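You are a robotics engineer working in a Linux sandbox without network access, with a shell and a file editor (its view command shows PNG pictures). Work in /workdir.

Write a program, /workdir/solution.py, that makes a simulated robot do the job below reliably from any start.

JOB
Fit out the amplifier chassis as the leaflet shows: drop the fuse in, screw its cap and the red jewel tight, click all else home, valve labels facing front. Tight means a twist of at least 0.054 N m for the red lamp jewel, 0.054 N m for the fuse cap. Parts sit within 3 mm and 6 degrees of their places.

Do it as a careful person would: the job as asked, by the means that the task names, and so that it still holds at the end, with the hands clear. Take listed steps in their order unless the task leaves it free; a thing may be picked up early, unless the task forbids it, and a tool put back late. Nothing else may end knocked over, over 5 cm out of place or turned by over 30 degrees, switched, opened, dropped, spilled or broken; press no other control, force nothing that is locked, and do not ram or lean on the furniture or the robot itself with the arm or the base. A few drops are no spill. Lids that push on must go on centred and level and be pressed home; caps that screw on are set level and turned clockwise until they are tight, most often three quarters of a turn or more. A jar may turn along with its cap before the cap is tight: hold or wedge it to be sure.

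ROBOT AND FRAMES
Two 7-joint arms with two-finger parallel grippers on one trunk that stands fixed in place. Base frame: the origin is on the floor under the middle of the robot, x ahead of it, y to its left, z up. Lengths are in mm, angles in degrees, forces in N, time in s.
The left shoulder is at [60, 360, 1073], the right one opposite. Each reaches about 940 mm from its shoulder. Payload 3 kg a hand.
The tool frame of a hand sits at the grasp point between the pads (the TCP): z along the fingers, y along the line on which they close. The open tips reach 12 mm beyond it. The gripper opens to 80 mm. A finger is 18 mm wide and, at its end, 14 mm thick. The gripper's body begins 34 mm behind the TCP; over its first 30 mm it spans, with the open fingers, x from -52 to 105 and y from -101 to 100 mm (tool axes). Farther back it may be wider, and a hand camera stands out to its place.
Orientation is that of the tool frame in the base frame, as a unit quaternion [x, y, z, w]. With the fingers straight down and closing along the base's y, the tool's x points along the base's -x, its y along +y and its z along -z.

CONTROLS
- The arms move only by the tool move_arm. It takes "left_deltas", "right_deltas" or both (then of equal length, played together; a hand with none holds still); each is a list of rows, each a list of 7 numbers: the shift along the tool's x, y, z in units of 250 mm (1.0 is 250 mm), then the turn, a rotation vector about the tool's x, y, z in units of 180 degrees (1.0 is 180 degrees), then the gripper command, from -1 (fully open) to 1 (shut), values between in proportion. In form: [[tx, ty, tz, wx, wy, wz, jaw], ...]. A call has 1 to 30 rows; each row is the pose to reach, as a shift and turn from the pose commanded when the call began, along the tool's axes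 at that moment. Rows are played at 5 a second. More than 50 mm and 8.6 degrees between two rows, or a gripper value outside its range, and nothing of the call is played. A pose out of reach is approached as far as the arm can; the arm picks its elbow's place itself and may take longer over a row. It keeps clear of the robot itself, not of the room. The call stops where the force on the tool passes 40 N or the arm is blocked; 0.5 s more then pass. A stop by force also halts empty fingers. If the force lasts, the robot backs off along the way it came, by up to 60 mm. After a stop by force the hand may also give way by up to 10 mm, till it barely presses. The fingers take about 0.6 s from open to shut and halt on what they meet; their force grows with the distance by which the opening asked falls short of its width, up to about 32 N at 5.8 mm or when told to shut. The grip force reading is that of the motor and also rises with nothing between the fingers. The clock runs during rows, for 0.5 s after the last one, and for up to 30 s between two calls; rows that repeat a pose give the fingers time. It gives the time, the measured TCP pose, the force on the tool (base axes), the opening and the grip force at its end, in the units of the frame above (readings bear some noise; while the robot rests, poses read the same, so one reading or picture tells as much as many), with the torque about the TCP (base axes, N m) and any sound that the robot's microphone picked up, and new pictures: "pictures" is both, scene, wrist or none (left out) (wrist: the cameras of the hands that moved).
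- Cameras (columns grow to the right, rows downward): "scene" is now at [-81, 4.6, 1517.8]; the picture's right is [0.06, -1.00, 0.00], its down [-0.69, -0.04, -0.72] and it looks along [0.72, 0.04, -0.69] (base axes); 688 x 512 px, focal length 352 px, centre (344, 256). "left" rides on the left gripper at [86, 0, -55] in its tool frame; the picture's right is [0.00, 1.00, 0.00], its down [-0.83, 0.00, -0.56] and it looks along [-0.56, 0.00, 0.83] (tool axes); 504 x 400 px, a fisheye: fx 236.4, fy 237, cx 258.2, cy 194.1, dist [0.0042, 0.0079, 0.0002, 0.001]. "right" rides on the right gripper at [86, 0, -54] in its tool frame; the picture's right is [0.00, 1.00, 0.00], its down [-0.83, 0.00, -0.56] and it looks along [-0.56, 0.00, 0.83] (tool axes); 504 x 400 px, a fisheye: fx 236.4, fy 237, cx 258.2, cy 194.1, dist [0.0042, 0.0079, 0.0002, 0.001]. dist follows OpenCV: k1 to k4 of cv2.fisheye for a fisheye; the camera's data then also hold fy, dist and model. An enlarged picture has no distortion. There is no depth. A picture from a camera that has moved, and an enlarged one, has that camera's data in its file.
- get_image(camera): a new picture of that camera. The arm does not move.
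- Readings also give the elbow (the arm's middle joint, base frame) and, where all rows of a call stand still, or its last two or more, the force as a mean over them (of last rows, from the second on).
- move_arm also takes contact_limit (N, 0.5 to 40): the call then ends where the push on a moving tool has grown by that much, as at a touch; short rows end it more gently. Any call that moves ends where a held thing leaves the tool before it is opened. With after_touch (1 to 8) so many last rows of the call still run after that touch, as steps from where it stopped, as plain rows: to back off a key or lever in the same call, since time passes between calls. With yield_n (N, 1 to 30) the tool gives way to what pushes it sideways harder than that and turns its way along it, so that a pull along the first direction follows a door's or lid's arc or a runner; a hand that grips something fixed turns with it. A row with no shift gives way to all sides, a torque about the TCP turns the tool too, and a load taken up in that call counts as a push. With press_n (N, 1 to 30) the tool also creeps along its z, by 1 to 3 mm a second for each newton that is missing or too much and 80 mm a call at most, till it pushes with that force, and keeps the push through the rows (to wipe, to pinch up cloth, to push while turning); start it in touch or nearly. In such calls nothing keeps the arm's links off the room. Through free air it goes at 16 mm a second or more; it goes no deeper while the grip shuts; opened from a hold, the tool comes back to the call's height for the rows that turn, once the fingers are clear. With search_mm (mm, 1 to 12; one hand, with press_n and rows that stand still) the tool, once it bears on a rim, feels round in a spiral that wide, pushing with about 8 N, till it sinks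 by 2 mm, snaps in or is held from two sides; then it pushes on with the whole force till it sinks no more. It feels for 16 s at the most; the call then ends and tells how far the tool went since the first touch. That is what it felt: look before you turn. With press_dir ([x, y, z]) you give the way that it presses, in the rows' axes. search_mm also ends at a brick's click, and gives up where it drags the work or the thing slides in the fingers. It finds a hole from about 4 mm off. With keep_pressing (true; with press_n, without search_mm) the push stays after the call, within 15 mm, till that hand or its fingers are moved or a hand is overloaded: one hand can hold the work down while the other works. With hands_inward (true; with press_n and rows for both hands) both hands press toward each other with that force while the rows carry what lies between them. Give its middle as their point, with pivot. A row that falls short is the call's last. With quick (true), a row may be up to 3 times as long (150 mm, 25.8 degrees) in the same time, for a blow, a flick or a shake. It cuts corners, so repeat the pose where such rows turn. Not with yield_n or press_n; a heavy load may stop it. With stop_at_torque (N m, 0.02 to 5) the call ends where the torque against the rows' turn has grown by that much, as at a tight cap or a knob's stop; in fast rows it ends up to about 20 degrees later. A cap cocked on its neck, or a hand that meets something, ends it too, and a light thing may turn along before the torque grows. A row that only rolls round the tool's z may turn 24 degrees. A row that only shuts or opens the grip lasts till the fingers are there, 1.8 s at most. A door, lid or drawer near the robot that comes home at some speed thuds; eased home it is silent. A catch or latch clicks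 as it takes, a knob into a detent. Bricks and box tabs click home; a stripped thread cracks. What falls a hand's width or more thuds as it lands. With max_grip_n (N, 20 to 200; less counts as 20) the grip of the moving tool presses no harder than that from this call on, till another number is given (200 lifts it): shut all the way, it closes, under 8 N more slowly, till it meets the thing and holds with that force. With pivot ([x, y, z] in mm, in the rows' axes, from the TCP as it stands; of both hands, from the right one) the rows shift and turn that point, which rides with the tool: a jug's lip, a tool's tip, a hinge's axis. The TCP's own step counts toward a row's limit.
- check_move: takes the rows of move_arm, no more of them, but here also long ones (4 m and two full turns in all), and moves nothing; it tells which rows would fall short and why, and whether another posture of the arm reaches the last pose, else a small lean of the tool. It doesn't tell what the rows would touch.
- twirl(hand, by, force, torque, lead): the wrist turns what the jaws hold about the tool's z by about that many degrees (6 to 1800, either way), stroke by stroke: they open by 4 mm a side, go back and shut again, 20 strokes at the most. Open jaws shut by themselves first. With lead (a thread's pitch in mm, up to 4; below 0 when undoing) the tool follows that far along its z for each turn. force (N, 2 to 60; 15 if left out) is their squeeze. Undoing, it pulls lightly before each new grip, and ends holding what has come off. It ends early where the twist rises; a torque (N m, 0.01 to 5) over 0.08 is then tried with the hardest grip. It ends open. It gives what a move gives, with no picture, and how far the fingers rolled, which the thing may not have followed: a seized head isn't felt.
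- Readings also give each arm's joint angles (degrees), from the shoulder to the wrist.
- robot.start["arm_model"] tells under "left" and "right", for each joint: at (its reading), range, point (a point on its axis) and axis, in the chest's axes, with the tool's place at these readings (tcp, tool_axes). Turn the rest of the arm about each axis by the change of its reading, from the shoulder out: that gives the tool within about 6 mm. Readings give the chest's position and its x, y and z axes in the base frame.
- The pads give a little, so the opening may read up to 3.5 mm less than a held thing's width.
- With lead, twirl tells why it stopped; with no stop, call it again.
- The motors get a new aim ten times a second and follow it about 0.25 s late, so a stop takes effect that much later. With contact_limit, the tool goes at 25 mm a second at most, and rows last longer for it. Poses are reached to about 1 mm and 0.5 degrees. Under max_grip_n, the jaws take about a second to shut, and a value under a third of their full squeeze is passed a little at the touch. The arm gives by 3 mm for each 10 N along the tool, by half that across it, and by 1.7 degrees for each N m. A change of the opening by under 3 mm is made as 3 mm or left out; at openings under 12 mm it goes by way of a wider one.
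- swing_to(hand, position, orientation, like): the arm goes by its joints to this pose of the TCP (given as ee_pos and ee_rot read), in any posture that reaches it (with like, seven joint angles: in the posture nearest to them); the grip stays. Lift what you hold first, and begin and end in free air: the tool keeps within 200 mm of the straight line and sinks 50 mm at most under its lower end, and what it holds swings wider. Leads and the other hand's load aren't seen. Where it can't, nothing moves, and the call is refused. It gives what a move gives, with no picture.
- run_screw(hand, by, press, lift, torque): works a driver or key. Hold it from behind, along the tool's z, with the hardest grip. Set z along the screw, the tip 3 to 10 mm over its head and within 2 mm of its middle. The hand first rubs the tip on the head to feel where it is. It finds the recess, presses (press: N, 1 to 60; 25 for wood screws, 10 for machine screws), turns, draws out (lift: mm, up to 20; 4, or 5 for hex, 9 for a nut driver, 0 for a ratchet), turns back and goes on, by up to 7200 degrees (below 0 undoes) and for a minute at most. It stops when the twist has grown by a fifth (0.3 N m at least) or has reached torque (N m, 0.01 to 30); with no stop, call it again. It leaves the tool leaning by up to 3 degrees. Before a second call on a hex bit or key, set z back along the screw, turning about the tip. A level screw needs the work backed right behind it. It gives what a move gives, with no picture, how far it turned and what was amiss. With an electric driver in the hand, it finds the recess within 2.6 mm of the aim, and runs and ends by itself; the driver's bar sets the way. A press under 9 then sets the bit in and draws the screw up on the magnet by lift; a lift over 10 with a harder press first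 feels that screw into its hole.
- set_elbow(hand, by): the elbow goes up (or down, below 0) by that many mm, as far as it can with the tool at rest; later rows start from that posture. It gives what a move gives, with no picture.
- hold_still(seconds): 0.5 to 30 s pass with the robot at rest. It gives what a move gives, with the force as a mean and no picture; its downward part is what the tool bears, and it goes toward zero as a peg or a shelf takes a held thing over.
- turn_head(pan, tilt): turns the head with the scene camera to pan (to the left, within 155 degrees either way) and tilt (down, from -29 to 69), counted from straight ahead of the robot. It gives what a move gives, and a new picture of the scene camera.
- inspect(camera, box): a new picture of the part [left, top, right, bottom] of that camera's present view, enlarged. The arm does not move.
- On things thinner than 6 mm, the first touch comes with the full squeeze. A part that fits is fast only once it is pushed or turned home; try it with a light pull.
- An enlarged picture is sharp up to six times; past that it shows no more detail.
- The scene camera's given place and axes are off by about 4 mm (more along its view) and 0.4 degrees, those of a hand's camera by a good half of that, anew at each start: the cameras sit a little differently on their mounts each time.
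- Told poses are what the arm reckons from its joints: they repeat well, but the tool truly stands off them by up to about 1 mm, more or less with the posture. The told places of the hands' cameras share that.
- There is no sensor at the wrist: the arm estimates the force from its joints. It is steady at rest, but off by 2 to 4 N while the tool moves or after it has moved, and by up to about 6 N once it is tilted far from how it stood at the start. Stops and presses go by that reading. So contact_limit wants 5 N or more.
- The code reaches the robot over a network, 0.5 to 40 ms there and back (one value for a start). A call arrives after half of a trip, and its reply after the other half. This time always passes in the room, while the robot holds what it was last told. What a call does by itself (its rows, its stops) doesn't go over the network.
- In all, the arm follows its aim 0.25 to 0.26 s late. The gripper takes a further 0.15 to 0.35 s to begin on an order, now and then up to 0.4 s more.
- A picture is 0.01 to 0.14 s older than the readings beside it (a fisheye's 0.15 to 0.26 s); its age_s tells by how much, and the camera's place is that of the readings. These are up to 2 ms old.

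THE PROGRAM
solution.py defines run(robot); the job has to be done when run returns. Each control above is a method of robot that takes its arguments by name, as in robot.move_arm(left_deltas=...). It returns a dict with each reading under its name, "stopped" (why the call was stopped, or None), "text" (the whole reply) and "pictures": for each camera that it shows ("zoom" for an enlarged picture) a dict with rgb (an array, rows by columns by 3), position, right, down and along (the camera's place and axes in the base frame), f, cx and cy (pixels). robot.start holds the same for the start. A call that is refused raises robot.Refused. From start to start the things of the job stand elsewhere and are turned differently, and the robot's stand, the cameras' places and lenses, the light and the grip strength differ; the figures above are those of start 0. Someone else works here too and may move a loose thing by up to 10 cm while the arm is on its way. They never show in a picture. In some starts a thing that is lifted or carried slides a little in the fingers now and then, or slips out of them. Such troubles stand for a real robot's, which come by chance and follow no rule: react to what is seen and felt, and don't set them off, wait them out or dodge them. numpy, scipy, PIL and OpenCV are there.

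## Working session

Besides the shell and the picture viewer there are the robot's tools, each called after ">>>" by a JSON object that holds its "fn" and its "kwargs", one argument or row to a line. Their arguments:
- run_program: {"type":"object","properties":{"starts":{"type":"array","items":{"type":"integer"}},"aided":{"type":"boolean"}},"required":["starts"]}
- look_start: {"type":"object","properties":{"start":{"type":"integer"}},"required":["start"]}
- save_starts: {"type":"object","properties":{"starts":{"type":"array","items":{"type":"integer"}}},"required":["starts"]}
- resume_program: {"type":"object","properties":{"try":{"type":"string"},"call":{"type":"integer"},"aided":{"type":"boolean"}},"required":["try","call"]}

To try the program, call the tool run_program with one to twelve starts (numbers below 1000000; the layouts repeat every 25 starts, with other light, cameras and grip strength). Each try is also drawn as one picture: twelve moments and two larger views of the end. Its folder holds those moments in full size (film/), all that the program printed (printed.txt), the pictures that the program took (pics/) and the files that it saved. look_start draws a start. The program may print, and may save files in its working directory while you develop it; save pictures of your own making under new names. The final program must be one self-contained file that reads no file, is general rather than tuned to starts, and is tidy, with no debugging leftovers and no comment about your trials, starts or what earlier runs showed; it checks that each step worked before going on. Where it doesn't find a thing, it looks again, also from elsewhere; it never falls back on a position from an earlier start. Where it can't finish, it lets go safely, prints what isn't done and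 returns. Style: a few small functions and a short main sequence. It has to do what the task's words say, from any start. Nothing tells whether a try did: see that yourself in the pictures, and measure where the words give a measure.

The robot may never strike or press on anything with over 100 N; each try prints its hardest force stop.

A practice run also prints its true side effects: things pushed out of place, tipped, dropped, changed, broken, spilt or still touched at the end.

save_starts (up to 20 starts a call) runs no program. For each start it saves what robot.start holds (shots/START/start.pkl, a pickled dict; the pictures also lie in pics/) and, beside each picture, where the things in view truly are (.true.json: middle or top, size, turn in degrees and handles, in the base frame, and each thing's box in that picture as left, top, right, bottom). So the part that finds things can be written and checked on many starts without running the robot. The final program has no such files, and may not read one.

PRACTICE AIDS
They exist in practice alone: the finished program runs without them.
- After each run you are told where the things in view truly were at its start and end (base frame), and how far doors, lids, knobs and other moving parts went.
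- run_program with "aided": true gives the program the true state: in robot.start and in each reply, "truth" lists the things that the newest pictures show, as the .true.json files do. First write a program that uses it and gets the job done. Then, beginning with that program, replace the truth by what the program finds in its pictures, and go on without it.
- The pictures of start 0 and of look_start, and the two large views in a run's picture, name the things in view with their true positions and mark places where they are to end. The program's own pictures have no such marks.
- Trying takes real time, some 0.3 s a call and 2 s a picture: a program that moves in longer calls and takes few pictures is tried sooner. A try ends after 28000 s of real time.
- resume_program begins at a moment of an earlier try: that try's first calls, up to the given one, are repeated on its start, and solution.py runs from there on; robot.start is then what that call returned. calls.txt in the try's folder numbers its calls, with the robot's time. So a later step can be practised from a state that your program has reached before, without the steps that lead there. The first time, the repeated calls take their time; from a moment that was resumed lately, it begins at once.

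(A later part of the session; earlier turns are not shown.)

```bash
cd /workdir; cat src/a_core.py src/b_view.py src/c_shapes.py
```

```text
"""Fits out the valve amplifier chassis. Lengths are in mm, angles in degrees, forces in N."""
from collections import Counter
from contextlib import suppress
from dataclasses import dataclass
from functools import cached_property, partial
from itertools import pairwise, product

import cv2
import numpy as np
from scipy.optimize import least_squares
from scipy.spatial.transform import Rotation

UP = np.array([0.0, 0.0, 1.0])
LYING = Rotation.from_euler('y', 90, degrees=True)
BENCH = 740.0
FELT = BENCH + 6
RACK = BENCH + 8
TRAY_RIM = BENCH + 12
PLATE = BENCH + 55.5
SHOULDER = {'left': np.array([60.0, 360, 1073]), 'right': np.array([60.0, -360, 1073])}
REST = {'left': np.array([450.0, 600, 1080]), 'right': np.array([450.0, -400, 1080])}
MID_TWIST = {'left': -45, 'right': 45}  # the middle of the wrist's range


@dataclass(frozen=True)
class Kind:
    """A sort of part. Heights of its foot are counted from the chassis plate."""
    name: str
    radius: float
    height: float
    depth: float  # of the grasp point under the top
    width: float  # between the pads
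    entry: float  # foot height at which it meets its seat
    home: float  # foot height when fitted
    fit: str
    least: float  # score from which it counts as seen
    valve: bool = False


FUSE = Kind('cartridge fuse', 3, 32, 2, 5.5, 22, -0.5, 'drop', 0.36)
CAP = Kind('fuse cap', 10.5, 24, 1, 20, 31.5, 11.5, 'screw', 0.44)
JEWEL = Kind('red lamp jewel', 11.5, 23.5, 3, 22, 20, 2.5, 'screw', 0.3)
KNOB = Kind('amplifier knob', 13.5, 17, -3.5, 26, 13, 1.5, 'click', 0.41)
SMALL = Kind('small valve', 10.5, 56.5, 18, 20, 15, 0.5, 'click', 0.21, True)
CAN = Kind('screening can', 14.5, 60, 14, 29, 57, 1.5, 'click', 0.32)
CAPACITOR = Kind('blue smoothing capacitor', 17.5, 63.5, 18, 35, 14, 0, 'click', 0.33)
RECTIFIER = Kind('rectifier valve', 22, 121, 18, 38, 14.5, 0.5, 'click', 0.25, True)
BLACK = Kind('black based valve', 16.5, 108.5, 22, 30, 14.5, 0.5, 'click', 0.28, True)

# The leaflet's steps with their seats, from the middle of the plate: x to the back, y to the left.
HOLDER, TONE = (-68, -168), (-72, 68)
STEPS = [(FUSE, HOLDER), (CAP, HOLDER), (JEWEL, (-75, -85)), (KNOB, TONE), (KNOB, (-72, 135)),
         *[(kind, (-12, y)) for kind in (SMALL, CAN) for y in (38, 103, 168)],
         (CAPACITOR, (-12, -40)), (CAPACITOR, (-16, -110)),
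         (RECTIFIER, (62, -66)), (BLACK, (62, 10)), (BLACK, (62, 82))]
STAGE = (-26, -170)

# Solids on the chassis as (x, y, half length, half width, rounding, top): plate, transformers, switch, seats.
SOLIDS = [(0, 0, 105, 210, 0, 0), (69, 167, 25, 35, 0, 61), (63, -160, 31, 42, 0, 72), (-72, -5, 0, 0, 7, 24),
          *[(*seat, 0, 0, kind.radius + 3, kind.entry) for kind, seat in STEPS if kind not in (CAP, CAN)]]
# Solids on the tray, from the middle of its rim: felt, fuse block, rims.
TRAY_SOLIDS = [(0, 0, 114, 97, 0, FELT - TRAY_RIM), (-76, -62, 12, 12, 0, 6),
               *[(x, 0, 0, 97, 3, 0) for x in (-114, 114)], *[(0, y, 114, 0, 3, 0) for y in (-97, 97)]]

# Marks printed on the plate: a red triangle before each valve socket, a ring of dots round each knob.
TRIANGLES = np.array([(-32.65, 165.45), (-32.65, 101.45), (-32.65, 37.4), (35.4, 80.75), (35.4, 9.8), (35.4, -65.1)])
DOTS = np.array([(-69.9 + 18.15 * np.cos(a), y + 18.15 * np.sin(a))
                 for y in (133, 67) for a in np.radians(np.linspace(-131.25, 131.25, 11))])
MARKS = np.c_[np.r_[TRIANGLES, DOTS], np.zeros(28)]


class Trouble(Exception):
    """A step did not go as it should."""


# ---------------------------------------------------------------- geometry

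def spin(degrees):
    return Rotation.from_euler('z', degrees, degrees=True)


def heading(v):
    return np.degrees(np.arctan2(v[1], v[0]))


def attitude(twist, lean=0, toward=None):
    """Fingers down, turned about the vertical by twist, their tips leaning toward a heading."""
    toward = twist if toward is None else toward
    return Rotation.from_euler('ZYZ', [toward, 180 - lean, toward - twist], degrees=True)


class Pose:
    def __init__(self, p=(0, 0, 0), R=Rotation.identity()):
        self.p, self.R = np.array(p, float), R

    def at(self, *points):
        return self.p + np.asarray(points if len(points) == 3 else points[0]) @ self.R.as_matrix().T

    def __mul__(self, other):
        return Pose(self.at(other.p), self.R * other.R)

    def __add__(self, shift):
        return Pose(self.p + shift, self.R)

    def inv(self):
        return Pose(-self.R.inv().apply(self.p), self.R.inv())

    def share(self, part):
        return Pose(self.p * part, Rotation.from_rotvec(self.R.as_rotvec() * part))

    def raised(self, z):
        return self + max(z - self.p[2], 0) * UP

    @property
    def axis(self):
        return self.R.apply(UP)

    @property
    def yaw(self):
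        return heading(self.R.apply([1, 0, 0]))


def nudge(x):
    return Pose(x[:3], Rotation.from_rotvec(x[3:6], degrees=True))


@dataclass(eq=False)
class Part:
    """One part. Its pose sits at the middle of its foot, with a valve's label toward -x."""
    kind: Kind
    pose: Pose

    @property
    def top(self):
        return self.pose.at(0, 0, self.kind.height)

    @property
    def middle(self):
        return self.pose.at(0, 0, self.kind.height / 2)

    @property
    def lying(self):
        return self.pose.axis[2] < 0.5

    @property
    def solid(self):
        run = self.top - self.pose.p
        top = max(self.top[2], self.pose.p[2]) + self.kind.radius * np.hypot(*self.pose.axis[:2])
        return (*self.middle[:2], np.hypot(*run[:2]) / 2, 0, self.kind.radius, top, heading(run))


def laid(kind, middle, bearing):
    """The pose of a part that lies with its top toward a bearing."""
    return Pose(middle, spin(bearing) * LYING) * Pose(-kind.height / 2 * UP)


def hull(kind):
    return grid((-kind.radius, kind.radius, 3), (-kind.radius, kind.radius, 3), (0, kind.height, 3))


def grid(*spans):
    """Points that fill a box, given as (low, high, count) for each axis."""
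    return np.stack(np.meshgrid(*[np.linspace(*span) for span in spans]), -1).reshape(-1, len(spans))


def gripper_points(opening):
    """Points on the fingers, the body, the camera and the wrist, in the tool's frame."""
    finger = np.r_[grid((-9, 9, 4), (0, 14, 3), (12, -10, 2)), grid((-10, 10, 4), (20, 26, 2), (-30, -30, 1))]
    finger = finger + [0, opening / 2, 0]
    return np.r_[finger, finger * [1, -1, 1], grid((-24, 24, 5), (-101, 101, 21), (-34, -34, 1)),
                 grid((-32, 32, 2), (-101, 101, 21), (-48, -48, 1)), grid((-52, -36, 3), (-18, 18, 4), (-35, -35, 1)),
                 grid((68, 105, 4), (-18, 18, 4), (-37, -65, 2)), grid((-55, 55, 6), (-55, 55, 6), (-95, -170, 3))]


def clearance(points, solids):
    """The least gap between the points and solids of (x, y, half length, half width, rounding, top, yaw)."""
    x, y, length, width, rounding, top, yaw = np.transpose(solids)
    local = ((points[:, :2] @ [1, 1j])[:, None] - x - 1j * y) * np.exp(-1j * np.radians(yaw))
    along, across = abs(local.real) - length, abs(local.imag) - width
    beside = np.hypot(np.maximum(along, 0), np.maximum(across, 0)) + np.minimum(np.maximum(along, across), 0)
    return np.maximum(beside - rounding, points[:, 2:] - top).min()


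# ---------------------------------------------------------------- seeing

class View:
    def __init__(self, picture, place=None, fix=None):
        self.rgb = picture['rgb'].astype(np.float32)
        self.f, self.centre = picture['f'], np.array([picture['cx'], picture['cy']])
        self.dist = picture.get('dist')
        axes = np.array([picture[k] for k in ('right', 'down', 'along')]).T
        self.told = Pose(picture['position'] if place is None else place, Rotation.from_matrix(axes))
        self.pose = self.told * fix if fix else self.told
        self.blurs, self.spreads = {}, {}

    def pixels(self, points, pose=None):
        pose = pose or self.pose
        d = (np.asarray(points) - pose.p) @ pose.R.as_matrix()
        if self.dist is None:
            return self.centre + self.f * d[..., :2] / np.maximum(d[..., 2:], 1e-3)
        r = np.linalg.norm(d[..., :2], axis=-1, keepdims=True) + 1e-9
        return self.centre + self.f * np.arctan2(r, d[..., 2:]) * d[..., :2] / r

    @cached_property
    def edges(self):
        """Edge strength as a vector whose angle is twice that of the edge's normal."""
        smooth = cv2.GaussianBlur(np.log(self.rgb + 25), (0, 0), 1.1)
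        slope = cv2.Sobel(smooth, -1, 1, 0) + 1j * cv2.Sobel(smooth, -1, 0, 1)
        around = cv2.GaussianBlur((abs(slope) ** 2).sum(2), (0, 0), 3)
        strength = (slope ** 2).sum(2) / (around + 0.03) / 3
        return np.float32(np.dstack([strength.real, strength.imag]))

    def blurred(self, sigma):
        sigma = 2 ** (round(np.log2(max(sigma, 0.5)) * 2) / 2)
        if sigma not in self.blurs:
            self.blurs[sigma] = cv2.GaussianBlur(self.edges, (0, 0), sigma) * float(np.hypot(1, sigma / 1.3))
        return self.blurs[sigma]

    def scale(self, point):
        return self.f / np.linalg.norm(point - self.pose.p)

    def paints(self, reach):
        """How much black, red and blue there is within some pixels, from 0 to 1."""
        size = 2 * int(reach) + 1
        if size not in self.spreads:
            red, green, blue = cv2.split(np.log(cv2.GaussianBlur(self.rgb, (0, 0), 0.8) + 10))
            cast = np.clip(np.median(red - green), 0.22, 0.4)
            amounts = np.dstack([(4.7 - red) / 0.3, (red - green) / cast - 1.4, (blue - red) / 0.2]) * [1, 2, 1]
            self.spreads[size] = cv2.dilate(np.clip(amounts, 0, 1), np.ones((size, size)))
        return self.spreads[size]

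    def plan(self, centre, half, scale):
        steps = np.arange(-half, half, 1 / scale)
        corners = np.array([(-1, -1, 0), (1, -1, 0), (1, 1, 0), (-1, 1, 0)]) * 10.0
        warp = cv2.getPerspectiveTransform(np.float32((corners[:, :2] + half) * scale),
                                           np.float32(self.pixels(centre + corners)))
        return cv2.warpPerspective(self.rgb, warp, (len(steps),) * 2, flags=cv2.INTER_LINEAR | cv2.WARP_INVERSE_MAP,
                                   borderMode=cv2.BORDER_REPLICATE)


def sample(image, pixels):
    return cv2.remap(image, np.float32(pixels), None, cv2.INTER_LINEAR)


def spots(value, reach, least, areas, scale):
    size = int(reach * scale) | 1
    rise = cv2.morphologyEx(cv2.GaussianBlur(value, (0, 0), 0.3 * scale), cv2.MORPH_TOPHAT, np.ones((size, size)))
    peak = cv2.dilate(rise, np.ones((size, size)))
    mask = (rise > peak / 2) & (peak > least)
    _, _, stats, centres = cv2.connectedComponentsWithStats(mask.astype(np.uint8))
    w, h, area = (stats[:, 2:] / [scale, scale, scale ** 2]).T
    return centres[(area > areas[0]) & (area < areas[1]) & (np.maximum(w / h, h / w) < 1.5)] / scale


def find_marks(view, guess, half=330, scale=3):
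    plan = view.plan(guess.p, half, scale)
    red, green = plan[..., 0], plan[..., 1]
    origin = guess.p[:2] - half
    seen = [origin + spots((red - green) / (red + green + 20), 12, 0.15, (17, 42), scale),
            origin + spots(np.log(plan.mean(2) + 10), 5, 0.35, (1.5, 9), scale)]
    seen = [s @ [1, 1j] for s in seen]
    model = MARKS[:, :2] @ [1, 1j]

    def match(shift, turn, within):
        pairs = []
        for k, m in enumerate(shift + turn * model):
            near = seen[k >= len(TRIANGLES)]
            if len(near) and abs(near - m).min() < within:
                pairs.append((k, near[abs(near - m).argmin()]))
        return pairs

    facing = np.exp(1j * np.radians(heading(guess.R.apply([1, 0, 0]))))
    tries = [(complex(*guess.p[:2]), facing)]
    for a in seen[0]:
        for b in seen[0]:
            for i in range(len(TRIANGLES)):
                for j in range(i):
                    turn = (a - b) / (model[i] - model[j])
                    if abs(abs(turn) - 1) < 0.04 and abs(np.angle(turn / facing)) < 0.7:
                        turn /= abs(turn)
                        tries.append(((a + b - turn * (model[i] + model[j])) / 2, turn))
    pairs = max((match(*t, 2.5) for t in tries), key=lambda pairs: sum(4 if k < 6 else 1 for k, _ in pairs))
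    for within in (2.0, 1.2, None):
        if sum(4 if k < 6 else 1 for k, _ in pairs) < 12:
            return None
        index, points = map(np.array, zip(*pairs))
        turn = np.exp(1j * np.angle(np.vdot(model[index] - model[index].mean(), points - points.mean())))
        shift = points.mean() - turn * model[index].mean()
        if within:
            pairs = match(shift, turn, within)
    pose = Pose([shift.real, shift.imag, PLATE], spin(np.angle(turn, deg=True)))
    return pose, MARKS[index], view.pixels(np.c_[points.real, points.imag, np.full(len(points), PLATE)])


# ---------------------------------------------------------------- what things look like

PAINTS = 'krb'  # black, red, blue; g is glass, and any other letter a bare surface


@dataclass(eq=False)
class Shape:
    """An edge is (point, direction, the normals of its two sides, whether it shows as a line).
    A patch is (point, normal, index of its paint)."""
    edges: np.ndarray
    patches: np.ndarray

    def __add__(self, other):
        return Shape(np.r_[self.edges, other.edges], np.r_[self.patches, other.patches])


def rows(*columns):
    """Joins vectors and, last, a number into rows."""
    *vectors, number = columns
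    vectors = [v.reshape(-1, 3) for v in np.broadcast_arrays(*vectors)]
    return np.c_[np.hstack(vectors), np.full(len(vectors[0]), number)]


def lathe(paints, *profile, y=0, arc=(0, 360)):
    """A round body from its profile of (radius, height), with a letter for the paint of each stretch."""
    step = 10 if profile[0][0] > 2.5 else 30
    angles = np.arange(*arc, step) + step / 2

    def ring(radius, height, turn=0):
        return spin(angles[:, None] + turn).apply([radius, 0, height])

    profile = np.array(profile, float)
    runs = np.diff(profile, axis=0)
    normals = runs[[0, *range(len(runs)), -1], ::-1] * [1, -1]
    edges, patches = [], [np.empty((0, 7))]
    for k, (corner, below, above) in enumerate(zip(profile, 'g' + paints, paints + 'g')):
        if corner[0]:
            sides = ring(*normals[k]), ring(*normals[k + 1])
            edges.append(rows(ring(*corner) + [0, y, 0], ring(1, 0, 90), *sides, below != above))
    for corner, run, normal, paint in zip(profile, runs, normals[1:], paints):
        count = int(np.hypot(*run) / 2.5) + 1
        for share in (np.arange(count) + 0.5) / count:
            points = ring(*(corner + share * run)) + [0, y, 0]
            edges.append(rows(points, ring(*run), ring(*normal, -step / 2), ring(*normal, step / 2), False))
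            if paint in PAINTS:
                patches.append(rows(points, ring(*normal), PAINTS.index(paint))[::3])
    return Shape(np.vstack(edges), np.vstack(patches))


def strokes(*corners, normal=UP, step=2.5):
    """Lines drawn through corners on a face."""
    edges = [rows(np.linspace(a, b, int(np.linalg.norm(b - a) / step) + 3)[1:-1], b - a, normal, normal, True)
             for a, b in pairwise(np.array(corners, float))]
    return Shape(np.vstack(edges), np.empty((0, 7)))


def frame(near, far, y, z, step=2.5):
    return strokes((far, y, z), (near, y, z), (near, -y, z), (far, -y, z), (far, y, z), step=step)


def label(radius, low, high):
    shape = lathe('m', (radius, low), (radius, high), arc=(130, 230))
    shape.patches = rows(grid((-radius, -radius, 1), (-4, 4, 3), (low + 6, high - 6, 2)), [-1, 0, 0], PAINTS.index('r'))
    for side in spin([[132], [228]]).apply([1, 0, 0]):
        shape += strokes(radius * side + low * UP, radius * side + high * UP, normal=side, step=1)
    return shape


def sides(shape):
    """A lying body's two ends and two flanks, each as a shape of its own."""
    _, y, z = shape.edges[:, :3].T
    side = np.select([z < z.min() + 0.1, z > z.max() - 0.3, y > 0], [0, 1, 2], 3)
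    return [Shape(shape.edges[side == k], shape.patches) for k in range(4)]


def screws(apart, height):
    return lathe('m', (2.3, height), (0, height), y=apart) + lathe('m', (2.3, height), (0, height), y=-apart)


BASES = {SMALL: lathe('g', (10.6, 14), (10.2, 40)) + lathe('mn', (8.4, 39.8), (8.6, 50.7), (0, 55)),
         RECTIFIER: lathe('m', (16.1, 13.5), (16.5, 39)), BLACK: lathe('m', (16.1, 15.2), (16.3, 33.2))}
# A valve's label: its radius, its lower and upper edge, and the bearing at which its first letter begins.
LABELS = {SMALL: (10.8, 21.2, 37.3, 145.9), RECTIFIER: (16.5, 17.6, 33.2, 149.4), BLACK: (16.5, 16, 31.6, 150.4)}
BODIES = {
    FUSE: lathe('gmmn', (2.8, 12), (2.8, 25.4), (2.8, 31.3), (2.2, 31.9), (0, 31.9)),
    CAP: lathe('kkm', (10.4, 0.5), (10.3, 22.8), (8.9, 24.3), (0, 24.3)),
    JEWEL: lathe('mnrrr', (11.6, 0.5), (10.8, 14.6), (9.7, 16.7), (8.2, 19.9), (4.7, 23.5), (0, 24.5)),
    KNOB: lathe('mnm', (13.3, 0), (13.1, 16), (9.6, 17.4), (0, 17.4)),
    CAN: lathe('gmnm', (14, 1), (14.8, 1), (13.3, 59.6), (5.8, 59.8), (0, 59.8)),
    CAPACITOR: lathe('bmbbbm', (17.5, 1.5), (17.5, 46), (17.5, 51), (17.5, 60.7), (16.3, 63.3), (13.4, 63.3), (0, 63.3)),
    SMALL: BASES[SMALL],
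    RECTIFIER: (BASES[RECTIFIER] + lathe('nm', (14, 48.5), (12.7, 92.5), (0, 92.5))
                + lathe('gggg', (17, 45), (19.2, 63.5), (22, 76.1), (20.8, 85.7), (17.1, 100.3))
                + lathe('mn', (14.5, 112.3), (9.1, 121.6), (0, 124.5))),
    BLACK: (BASES[BLACK] + lathe('g', (15, 39.7), (14.4, 94))
            + lathe('g', (10.3, 50.4), (10.1, 82.7)) + lathe('m', (13.3, 92.6), (0, 92.6))
            + lathe('m', (11.8, 104.4), (0, 109)))}
SHAPES = BODIES | {kind: BODIES[kind] + label(*size[:3]) for kind, size in LABELS.items()}
FALLEN = {kind: sides(BODIES[kind]) for kind in (CAN, CAPACITOR)}
SKIRT = lathe('gm', (15.3, 2), (12.6, 2.5), (12, 15.3)) + lathe('m', (12, 15.3), (11.4, 15.3)) + screws(18.4, 1.4)
OCTAL = lathe('mn', (16.1, 3), (16.1, 15), (4.5, 15)) + lathe('m', (18.3, 2.7), (18.2, 2.7)) + screws(21.9, 1.6)
SEATS = {
    FUSE: lathe('mn', (6.6, 12), (6.3, 21.6), (4.8, 21.6)) + lathe('gm', (10.5, 0), (10.5, 11.8), (10.4, 11.8)),
    JEWEL: (lathe('m', (11.3, 1.5), (11.2, 1.5)) + lathe('mn', (7, 2.2), (7.1, 8.6), (4.5, 9.2))
            + lathe('gm', (4.4, 9.2), (3, 15.7), (0, 16))),
    KNOB: lathe('ggm', (2.9, 2), (2.9, 12), (2, 13), (0, 13)),
    SMALL: SKIRT, CAN: SKIRT, RECTIFIER: OCTAL, BLACK: OCTAL,
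    CAPACITOR: lathe('mn', (20.5, 0.4), (19.9, 14.4), (19.2, 14.4)) + screws(23.9, 1)}
SEATS[CAP] = SEATS[FUSE] + lathe('mn', (2.8, 31), (2.2, 31.5), (0, 31.5))
BLOCK = frame(-12, 12, 12, 12) + lathe('m', (3.7, 12), (3.6, 12))
TRAY = frame(-111.5, 111.5, 94, 0, 6) + frame(-117.5, 117.5, 100, 0, 6)
CHASSIS = frame(-105, 105, 210, 0, 6) + frame(-98, -45, 200, 0, 6)
```

```bash
cd /workdir; cat src/c_fit.py src/d_hand.py
```

```text
def facing(normals, points, eye):
    """The cosine at which faces are seen."""
    sight = eye - points
    return (normals * sight).sum(1) / np.linalg.norm(normals, axis=1) / np.linalg.norm(sight, axis=1)


def outline(view, shape, pose):
    """The edges of a posed shape that show in a view: their points, and their normals in the picture."""
    points, directions, one, other = np.split(shape.edges[:, :12], 4, axis=1)
    eye = pose.inv().at(view.pose.p)
    one, other = facing(one, points, eye), facing(other, points, eye)
    shown = (one * other < 0) | (shape.edges[:, 12] > 0) & (np.maximum(one, other) > 0.1)
    points, directions = points[shown], directions[shown]
    run = (view.pixels(pose.at(points + directions / 100)) - view.pixels(pose.at(points))) @ [1j, -1]
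    return pose.at(points), run / abs(run)


def agreement(view, shape, pose, nudges, blur):
    """How well a shape's edges and paints agree with the picture after each of some nudges of its pose.
    Of a list of shapes, the one that agrees least counts."""
    if isinstance(shape, list):
        return np.min([agreement(view, side, pose, nudges, blur) for side in shape], 0)

    def pixels(points):
        return view.pixels(points + nudges[:, None, :3] + np.cross(np.radians(nudges[:, None, 3:]), points - pose.p))

    points, normals = outline(view, shape, pose)
    edges = sample(view.blurred(blur * view.scale(pose.p)), pixels(points))
    scores = (edges * np.c_[(normals ** 2).real, (normals ** 2).imag]).sum(2).mean(1)
    points, normals, paints = np.split(shape.patches, [3, 6], axis=1)
    shown = facing(normals, points, pose.inv().at(view.pose.p)) > 0.15
    if not shown.any():
        return scores * (0.7 if len(shown) else 1)
    amounts = sample(view.paints(2.5 * view.scale(pose.p)), pixels(pose.at(points[shown])))
    return scores * np.clip(0.4 + (amounts * (paints[shown] == [0, 1, 2])).sum(2).mean(1), 0, 1)


def refine(view, shape, pose, freedoms, first=1.6):
    """Fits a pose along some freedoms (rows of a nudge) in ever finer steps, and gives its score."""
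    steps = grid(*[(-2, 2, 5)] * len(freedoms)) @ freedoms
    for size in first * 0.5 ** np.arange(np.log2(first / 0.1)):
        scores = agreement(view, shape, pose, steps * size, size / 2)
        best = steps[scores.argmax()] * size
        pose = Pose(pose.p + best[:3], nudge(best).R * pose.R)
    return scores.max(), pose


def search(view, shape, pose, tiles=(0, 0), step=2.5):
    """Slides a shape over its level, so many tiles to each side. Gives each tile's (score, pose), best first."""
    tile = np.c_[grid(*[(-7.5 * step, 7.5 * step, 16)] * 2), np.zeros((256, 4))]
    found = []
    for shift in grid(*[(-n, n, 2 * n + 1) for n in (*tiles, 0)]) * 16 * step:
        scores = agreement(view, shape, pose + shift, tile, step / 2)
        found.append((scores.max(), pose + shift + tile[scores.argmax(), :3]))
    return sorted(found, key=score_of, reverse=True)


def score_of(found):
    return found[0]


def level(turn_rate=0):
    """The freedoms of a thing that rests on a level: x, y and, at so many degrees a step, a turn."""
    return np.diag([1, 1, 0, 0, 0, turn_rate])[[0, 1, 5] if turn_rate else [0, 1]]


def search_lying(view, shape, kind, middle, tiles=(0, 0)):
    """The best fits of a part that lies round a point, at any bearing and with its top at either end."""
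    hits = [hit for turn in range(0, 180, 10) for hit in search(view, shape, laid(kind, middle, turn), tiles)]
    for (_, hit), turn in product(sorted(hits, key=score_of)[-4:], (0, 180)):
        guess = laid(kind, Part(kind, hit).middle, heading(hit.axis) + turn)
        swivel = np.r_[np.cross(np.radians(1.5) * UP, -guess.axis * kind.height / 2), 0, 0, 1.5]
        yield refine(view, shape, guess, [*level(), swivel])


def read_label(view, kind, pose):
    """Turns a valve's pose so that it agrees with where the red print on its label begins."""
    radius, low, high, first = LABELS[kind]
    pose, turns = refine(view, BASES[kind], pose, level(), 0.4)[1], np.arange(-24, 24, 0.25)
    band = spin(first + turns[:, None]).apply([radius, 0, 0]) + np.linspace(low + 5, high - 5, 9)[:, None, None] * UP
    red, green, _ = np.log(sample(view.rgb, view.pixels(pose.at(band))) + 10).mean(0).T
    rise = np.convolve(red - green, np.sign(np.arange(16, -17, -1)) / 16, 'valid')
    return pose * Pose(R=spin(turns[16 + rise.argmax()])) if rise.max() > 0.25 else pose


# ---------------------------------------------------------------- one arm

class Hand:
    def __init__(self, robot, side):
        self.robot, self.side = robot, side
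        self.lens = View(robot.get_image(camera=side)['pictures'][side])
        self.reply = robot.hold_still(seconds=0.5)
        self.mount = self.pose.inv() * self.lens.told
        self.fix = Pose()
        self.opening = 80.0
        self.load = None  # the held part, posed in the tool's frame
        self.origin = None  # where it was picked up
        self.snapped = False

    def read(self, name):
        return np.array(self.reply[f'{self.side}_{name}'], float)

    @property
    def pose(self):
        return Pose(self.read('ee_pos'), Rotation.from_quat(self.read('ee_rot')))

    def play(self, steps, **options):
        """Plays one call, and tells whether it stopped early at a touch that was asked for."""
        rows = [[*(s.p / 250), *(s.R.as_rotvec() / np.pi), 1 - self.opening / 40] for s in steps]
        self.reply = self.robot.move_arm(**{f'{self.side}_deltas': np.array(rows).tolist()}, **options)
        self.snapped |= 'snap' in self.reply['text']
        stopped = self.reply['stopped']
        if stopped and (not options or 'left the tool' in stopped):
            raise Trouble(stopped)
        return bool(stopped)

    def move(self, goal, pace=40, rest=0, **options):
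        """Goes straight to a pose, by at most pace in a row."""
        for _ in range(8):
            way = self.pose.inv() * goal
            length = np.linalg.norm(way.p)
            count = int(max(length / pace, np.degrees(way.R.magnitude()) / 8)) + 1
            shares = [k / count for k in range(1, min(count, 26) + 1) if length * k / count < 245]
            last = len(shares) == count
            touched = self.play([way.share(s) for s in shares + [1] * (rest * last)], **options)
            if touched or last:
                return touched
        raise Trouble(f'the {self.side} hand does not get to its goal')

    def settle(self, goal, pace=40):
        for _ in range(3):
            self.move(goal, pace, rest=2)
            miss = self.pose.inv() * goal
            if np.linalg.norm(miss.p) < 0.5 and miss.R.magnitude() < 0.006:
                return
        if np.linalg.norm(miss.p) > 3:
            raise Trouble(f'the {self.side} hand falls short of its goal')

    def lower(self, goal):
        """Goes gently to a pose, where nothing should be in the way."""
        if self.move(goal, 5, contact_limit=10):
            raise Trouble(f'something is in the way of the {self.side} hand')
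        self.settle(goal)

    def press(self, force, **options):
        """Pushes straight down."""
        self.play([Pose()] * 10, press_n=force, press_dir=list(self.pose.R.inv().apply(-UP)), **options)

    def grip(self, opening):
        self.opening = float(np.clip(opening, 0, 80))
        self.play([Pose()] * 3)
        return self.read('opening')

    def outline(self):
        if not self.load:
            return gripper_points(self.opening)
        return np.r_[gripper_points(self.read('opening')), self.load.pose.at(hull(self.load.kind))]

    def travel(self, goal, solids):
        """Goes to a pose by way of the lowest line that clears the solids."""
        rolls, rest = np.array([self.roll(self.pose), self.roll(goal)]), REST[self.side]
        if np.ptp(rolls) > 165:
            self.travel(Pose(rest, attitude(self.bearing(rest) + MID_TWIST[self.side] + rolls.mean())), solids)
        outline = self.outline()
        for height in np.arange(BENCH, BENCH + 400, 12):
            start, end = self.pose.raised(height), goal.raised(height)
            way = start.inv() * end
            shares = np.linspace(0, 1, int(np.linalg.norm(way.p) / 15 + way.R.magnitude() * 8) + 2)
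            if all(clearance((start * way.share(s)).at(outline), solids) > 14 for s in shares):
                break
        if start.p[2] > self.pose.p[2] + 1:
            self.move(start)
        if end.p[2] > goal.p[2] + 1:
            self.move(end)
        self.settle(goal)

    def look(self, point, width):
        """An enlarged picture of what lies round a point."""
        camera = self.pose * self.mount
        half = np.clip(self.lens.f * width / 2 / np.linalg.norm(point - camera.p), 42, 150)
        u, v = np.clip(self.lens.pixels(point, camera), half, np.array(self.lens.rgb.shape[1::-1]) - half)
        reply = self.robot.inspect(camera=self.side, box=[int(c) for c in (u - half, v - half, u + half, v + half)])
        return View(reply['pictures']['zoom'], camera.p, self.fix)

    def bearing(self, point):
        return heading(point - SHOULDER[self.side])

    def roll(self, pose):
        """How far the wrist is turned from the middle of its range."""
        x, y, _, _ = pose.R.as_quat()
        twist = 2 * heading([y, -x]) - self.bearing(pose.at(0, 0, -207))
        return (twist - MID_TWIST[self.side] + 180) % 360 - 180

    def reaches(self, pose):
        """Whether the wrist is within the arm's length there."""
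        arm = pose.at(0, 0, -207) - SHOULDER[self.side]
        return np.hypot(arm @ pose.axis, np.linalg.norm(np.cross(arm, pose.axis)) - 88) < 706

    def least_lean(self, point, twist):
        poses = {lean: Pose(point, attitude(twist, lean, self.bearing(point))) for lean in range(50)}
        return next((lean for lean, pose in poses.items() if self.reaches(pose) and self.reaches(pose + 35 * UP)), 50)

    def reaching(self, point, twist):
        """The most upright pose with its grasp point there."""
        return Pose(point, attitude(twist, self.least_lean(point, twist), self.bearing(point)))
```

```bash
cd /workdir; cat src/e_find.py
```

```text
# ---------------------------------------------------------------- the bench and what is known of it

class Head:
    def __init__(self, robot):
        self.robot, self.whole = robot, None
        self.error = np.zeros(3)  # of the camera's told place

    def view(self, picture):
        return View(picture, picture['position'] - self.error)

    def turn(self, pan):
        self.whole = self.view(self.robot.turn_head(pan=pan, tilt=38)['pictures']['scene'])

    def look(self, point, length, width, height):
        """An enlarged picture of a box that reaches so far to each side of a point."""
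        corners = self.whole.pixels(point + grid((-length, length, 2), (-width, width, 2), (0, height, 2)))
        box = np.clip([corners.min(0), corners.max(0)], 0, self.whole.rgb.shape[1::-1]).astype(int)
        return self.view(self.robot.inspect(camera='scene', box=box.ravel().tolist())['pictures']['zoom'])


class Bench:
    def __init__(self, robot):
        self.robot, self.head = robot, Head(robot)
        self.hands = self.left, self.right = Hand(robot, 'left'), Hand(robot, 'right')
        self.chassis = self.home = self.tray = None
        self.loose, self.fitted, self.done = [], [], []
        self.absent = []  # parts that were plainly not there at a closer look
        self.surveyed = False

    def seat(self, kind, place, height=None):
        return self.chassis * Pose([*place, kind.home if height is None else height])

    def floor(self, kind, point):
        """The height of what a loose part rests on there."""
        for base, size, height in ((self.chassis, (105, 210), PLATE), (self.tray, (114, 97), FELT)):
            if base and (abs(base.inv().at(point)[:2]) < size).all():
                return height
        return RACK if kind.valve else BENCH

    def solids(self, but=None):
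        solids = [(0, 0, 9999, 9999, 0, BENCH, 0)]
        for base, table in ((self.chassis, SOLIDS), (self.tray, TRAY_SOLIDS)):
            solids += [(*base.at(x, y, 0)[:2], *size, base.p[2] + top, base.yaw) for x, y, *size, top in table if base]
        parts = self.loose + [Part(kind, self.seat(kind, place)) for kind, place in self.fitted]
        return np.array(solids + [part.solid for part in parts if part is not but])

    def missing(self):
        """The kinds of the parts that are neither fitted nor found, once for each."""
        have = Counter(kind for kind, _ in self.fitted) + Counter(part.kind for part in self.loose)
        return Counter(kind for kind, _ in STEPS) - have

    def park(self, *hands):
        for hand in hands:
            rest = Pose(REST[hand.side], attitude(0))
            if np.linalg.norm(hand.pose.p - rest.p) > 20:
                hand.travel(rest, self.solids())

    def go(self, hand, pose, but=None):
        self.park(self.right if hand is self.left else self.left)
        hand.travel(pose, self.solids(but))


# ---------------------------------------------------------------- finding things

def find_frame(view, shape, point, tiles, turns):
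    """The best (score, pose) of a flat outline, so many tiles of 80 mm round a point."""
    hits = [hit for turn in turns for hit in search(view, shape, Pose(point, spin(turn)), tiles, 5)]
    best = sorted(hits, key=score_of, reverse=True)[:6]
    return max((refine(view, shape, pose, level(0.5), 3.2) for _, pose in best), key=score_of)


def find_chassis(bench):
    bench.park(*bench.hands)
    for pan in (10, -5, 25):
        bench.head.turn(pan)
        guess = find_frame(bench.head.whole, CHASSIS, [830, 180, PLATE], (3, 3), (-4, 0, 4))[1].p
        score, pose = find_frame(bench.head.look(guess, 180, 260, 0), CHASSIS, guess, (1, 1), (-4, 0, 4))
        note('scene chassis', score, pose.p, pose.yaw, guess)
        if score > 0.38:
            return pose
    raise Trouble('the chassis is not to be seen')


def sight_chassis(bench):
    """Takes the chassis' pose from its printed marks."""
    hand = bench.left
    for twist in (-60, 0, -90):
        bench.go(hand, hand.reaching(bench.chassis.at(-120, 60, 130), twist))
        found = find_marks(hand.look(bench.chassis.at(-40, 70, 0), 220), bench.chassis)
        if found:
            bench.chassis = found[0]
            return
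    bench.chassis = find_chassis(bench)


def locate_chassis(bench):
    """Finds the chassis with the head and then with the hand, which also tells how far off the head's camera is."""
    bench.chassis = rough = find_chassis(bench)
    sight_chassis(bench)
    bench.head.error += rough.p - bench.chassis.p


def find_tray(bench):
    guess = np.r_[bench.home.at(-90, -340, 0)[:2], TRAY_RIM]
    score, pose = find_frame(bench.head.look(guess, 240, 230, 0), TRAY, guess, (1, 1), (-10, 0, 10))
    note('tray', score, pose.p, pose.yaw)
    return pose if score > 0.25 else None


def standing(view, centre, kind):
    """The likeliest poses of an upright part round a point, with scores from 1 up for what counts as seen."""
    shape = SHAPES[kind] + BLOCK if kind is FUSE else SHAPES[kind]
    hits = [pose for score, pose in search(view, shape, Pose(centre), (2, 3))[:6] if score > kind.least / 2]
    fits = [refine(view, shape, pose, level(kind.valve * 50 / kind.radius)) for pose in hits]
    return [(score / kind.least, pose) for score, pose in fits]


def fallen(view, centre, kind):
    """The same for a part that lies on its side."""
    fits = search_lying(view, FALLEN[kind], kind, centre + kind.radius * UP, (2, 3)) if kind in FALLEN else []
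    return [(score / 0.17, pose) for score, pose in fits]


def sightings(bench, views, finder):
    """Where the missing parts may be, as (score, part, the camera's place). Valves are kept on the left."""
    for (centre, view), kind in product(views, bench.missing()):
        for score, pose in finder(view, centre, kind):
            part, eye = Part(kind, pose), view.pose.p
            rise = bench.floor(kind, part.middle) + part.lying * kind.radius - pose.p[2]
            if abs(rise) < 10 and not (kind.valve and part.middle[1] < bench.chassis.p[1]):
                yield score, Part(kind, pose + (eye - part.middle) * rise / (eye - part.middle)[2]), eye


def in_sight(bench, part, eye):
    """Whether nothing known stands in a part's place, or hides its top or, if it lies, any of its length."""
    marks = np.linspace(part.top, part.pose.p if part.lying else part.top, 3)
    rays = marks + np.arange(0, 200, 4)[:, None, None] * (eye - part.top) / np.linalg.norm(eye - part.top)
    return clearance(np.vstack([part.middle, *rays]), bench.solids()) > (8 if part.lying else -3)


def adopt(bench, seen, least):
    """Adds sighted parts to the loose ones, the clearest first."""
    for score, part, eye in sorted(seen, key=score_of, reverse=True):
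        refuted = any(np.linalg.norm(part.middle - gone.middle) < 12 for gone in bench.absent if gone.kind is part.kind)
        if score > least and part.kind in bench.missing() and in_sight(bench, part, eye) and not refuted:
            bench.loose.append(part)
            note('   found', part.kind.name, score, part.pose.p, part.pose.yaw, part.lying, error(part))


def look_down(bench, centre):
    """A picture of a stretch of the bench from the nearer hand."""
    hand = bench.left if centre[1] > bench.home.p[1] - 200 else bench.right
    bench.go(hand, hand.reaching(centre + [-60, 0, 270], hand.bearing(centre)))
    view = hand.look(centre, 420)
    keep(view, 'cell', centre3=centre, size=(0,))
    return view


def survey(bench):
    """Finds the chassis, the tray and every part that is not fitted yet, with the head and then with the hands."""
    def from_head(centre):
        return bench.head.look(centre, 125, 165, 110)

    locate_chassis(bench)
    bench.park(bench.left)
    bench.tray, bench.loose, seen = find_tray(bench) or bench.tray, [], []
    front = bench.home.at(grid((-230, -30, 2), (-420, 420, 4), (FELT - PLATE, 0, 1)))
    rest = np.r_[bench.home.at(grid((170, 170, 1), (-420, 420, 2), (FELT - PLATE, 0, 1))),
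                 bench.chassis.at(grid((0, 0, 1), (-100, 100, 2), (0, 0, 1)))]
    for centres, look in ((front, from_head), (rest, from_head), (front, partial(look_down, bench))):
        views = [(centre, look(centre)) for centre in centres if bench.missing()]
        for finder in (standing, fallen):
            seen += sightings(bench, views, finder)
            adopt(bench, seen, 1.25)
    adopt(bench, seen, 1)
    bench.surveyed = True
    note('survey', len(bench.loose), [k.name for k in bench.missing()])


# ---------------------------------------------------------------- measuring with a hand's camera

def look_at(hand, part):
    return hand.look(part.middle, 70 + 0.6 * part.kind.height)


def locate(bench, hand, part):
    """Takes the exact pose of a loose part."""
    kind, view = part.kind, look_at(hand, part)
    keep(view, 'pick', hand, part)
    shape = SHAPES[kind]
    if part.lying:
        # A top mirrors what it lies on and shows less clearly than an open foot.
        fits = [(score * (1.2 if pose.axis @ view.pose.axis < 0 else 1), pose)
                for score, pose in search_lying(view, shape, kind, part.middle)]
    else:
        fits = [refine(view, shape, guess, level()) for guess in (part.pose, search(view, shape, part.pose)[0][1])]
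    score, pose = max(fits, key=score_of)
    if kind.valve:
        pose = read_label(view, kind, pose)
    note('located', kind.name, score, pose.p - part.pose.p, pose.yaw - part.pose.yaw, error(Part(kind, pose)))
    if score < 0.6 * kind.least:
        bench.absent.append(part)
    if score < kind.least:
        raise Trouble(f'the {kind.name} is not where it was')
    part.pose = pose


def inspect_load(hand):
    """Sees how the held part sits in the fingers: it may be off centre, have slid along its axis or have tipped."""
    kind, pose = hand.load.kind, hand.pose * hand.load.pose
    view, shape = look_at(hand, Part(kind, pose)), SHAPES[kind]
    keep(view, 'held', hand, Part(kind, pose))
    across = hand.pose.R.apply([0, 1, 0])
    x, y, z = np.c_[[np.cross(across, pose.axis), across, pose.axis], np.zeros((3, 3))]
    slides = np.arange(-24, 25)[:, None] * z
    slid = pose + slides[agreement(view, shape, pose, slides, 1).argmax(), :3]
    best = max((refine(view, shape, guess, [z, y], 0.8) for guess in (pose, slid)), key=score_of)
    tipped = refine(view, shape, best[1], [x, z, np.roll(y, 3) * 57 / kind.height - x / 2])
    score, seen = tipped if tipped[0] > 1.4 * best[0] else best
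    if kind.valve:
        seen = read_label(view, kind, seen)
    note('held', 'SLID' * bool(np.linalg.norm(seen.p - pose.p) > 2.5), score, tipped[0], seen.p - pose.p, error(Part(kind, seen)))
    if score > 0.7 * kind.least:
        hand.load.pose = hand.pose.inv() * seen


def locate_seat(bench, hand, kind, place):
    """The pose of a part in its seat, as this hand's camera sees the seat."""
    foot = bench.seat(kind, place, 0)
    view = hand.look(foot.p + 10 * UP, 90)
    keep(view, 'seat', hand, Part(kind, foot))
    score, seen = refine(view, SEATS[kind], foot, level())
    note('seat', score, seen.p - foot.p)
    if score < 0.19:
        raise Trouble(f'the seat of the {kind.name} is not where it was')
    return seen + kind.home * UP


def standing_proud(hand, kind, seat):
    """By how much a part stands higher than it should in its seat."""
    view = look_at(hand, Part(kind, seat))
    keep(view, 'done', hand, Part(kind, seat))
    shape, (x, y, z) = BODIES[kind], np.eye(6)[:3]
    rises = np.arange(-2, 16)[:, None] * z
    guess = seat + rises[agreement(view, shape, seat, rises, 1).argmax(), :3]
    across = np.r_[hand.pose.R.apply([0, 1, 0]), 0, 0, 0]
    score, seen = refine(view, shape, guess, [z, across], 0.8)
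    note('proud', kind.name, score, seen.p - seat.p, error(Part(kind, seen)))
    return seen.p[2] - seat.p[2] if score > 0.6 * kind.least else np.inf
```

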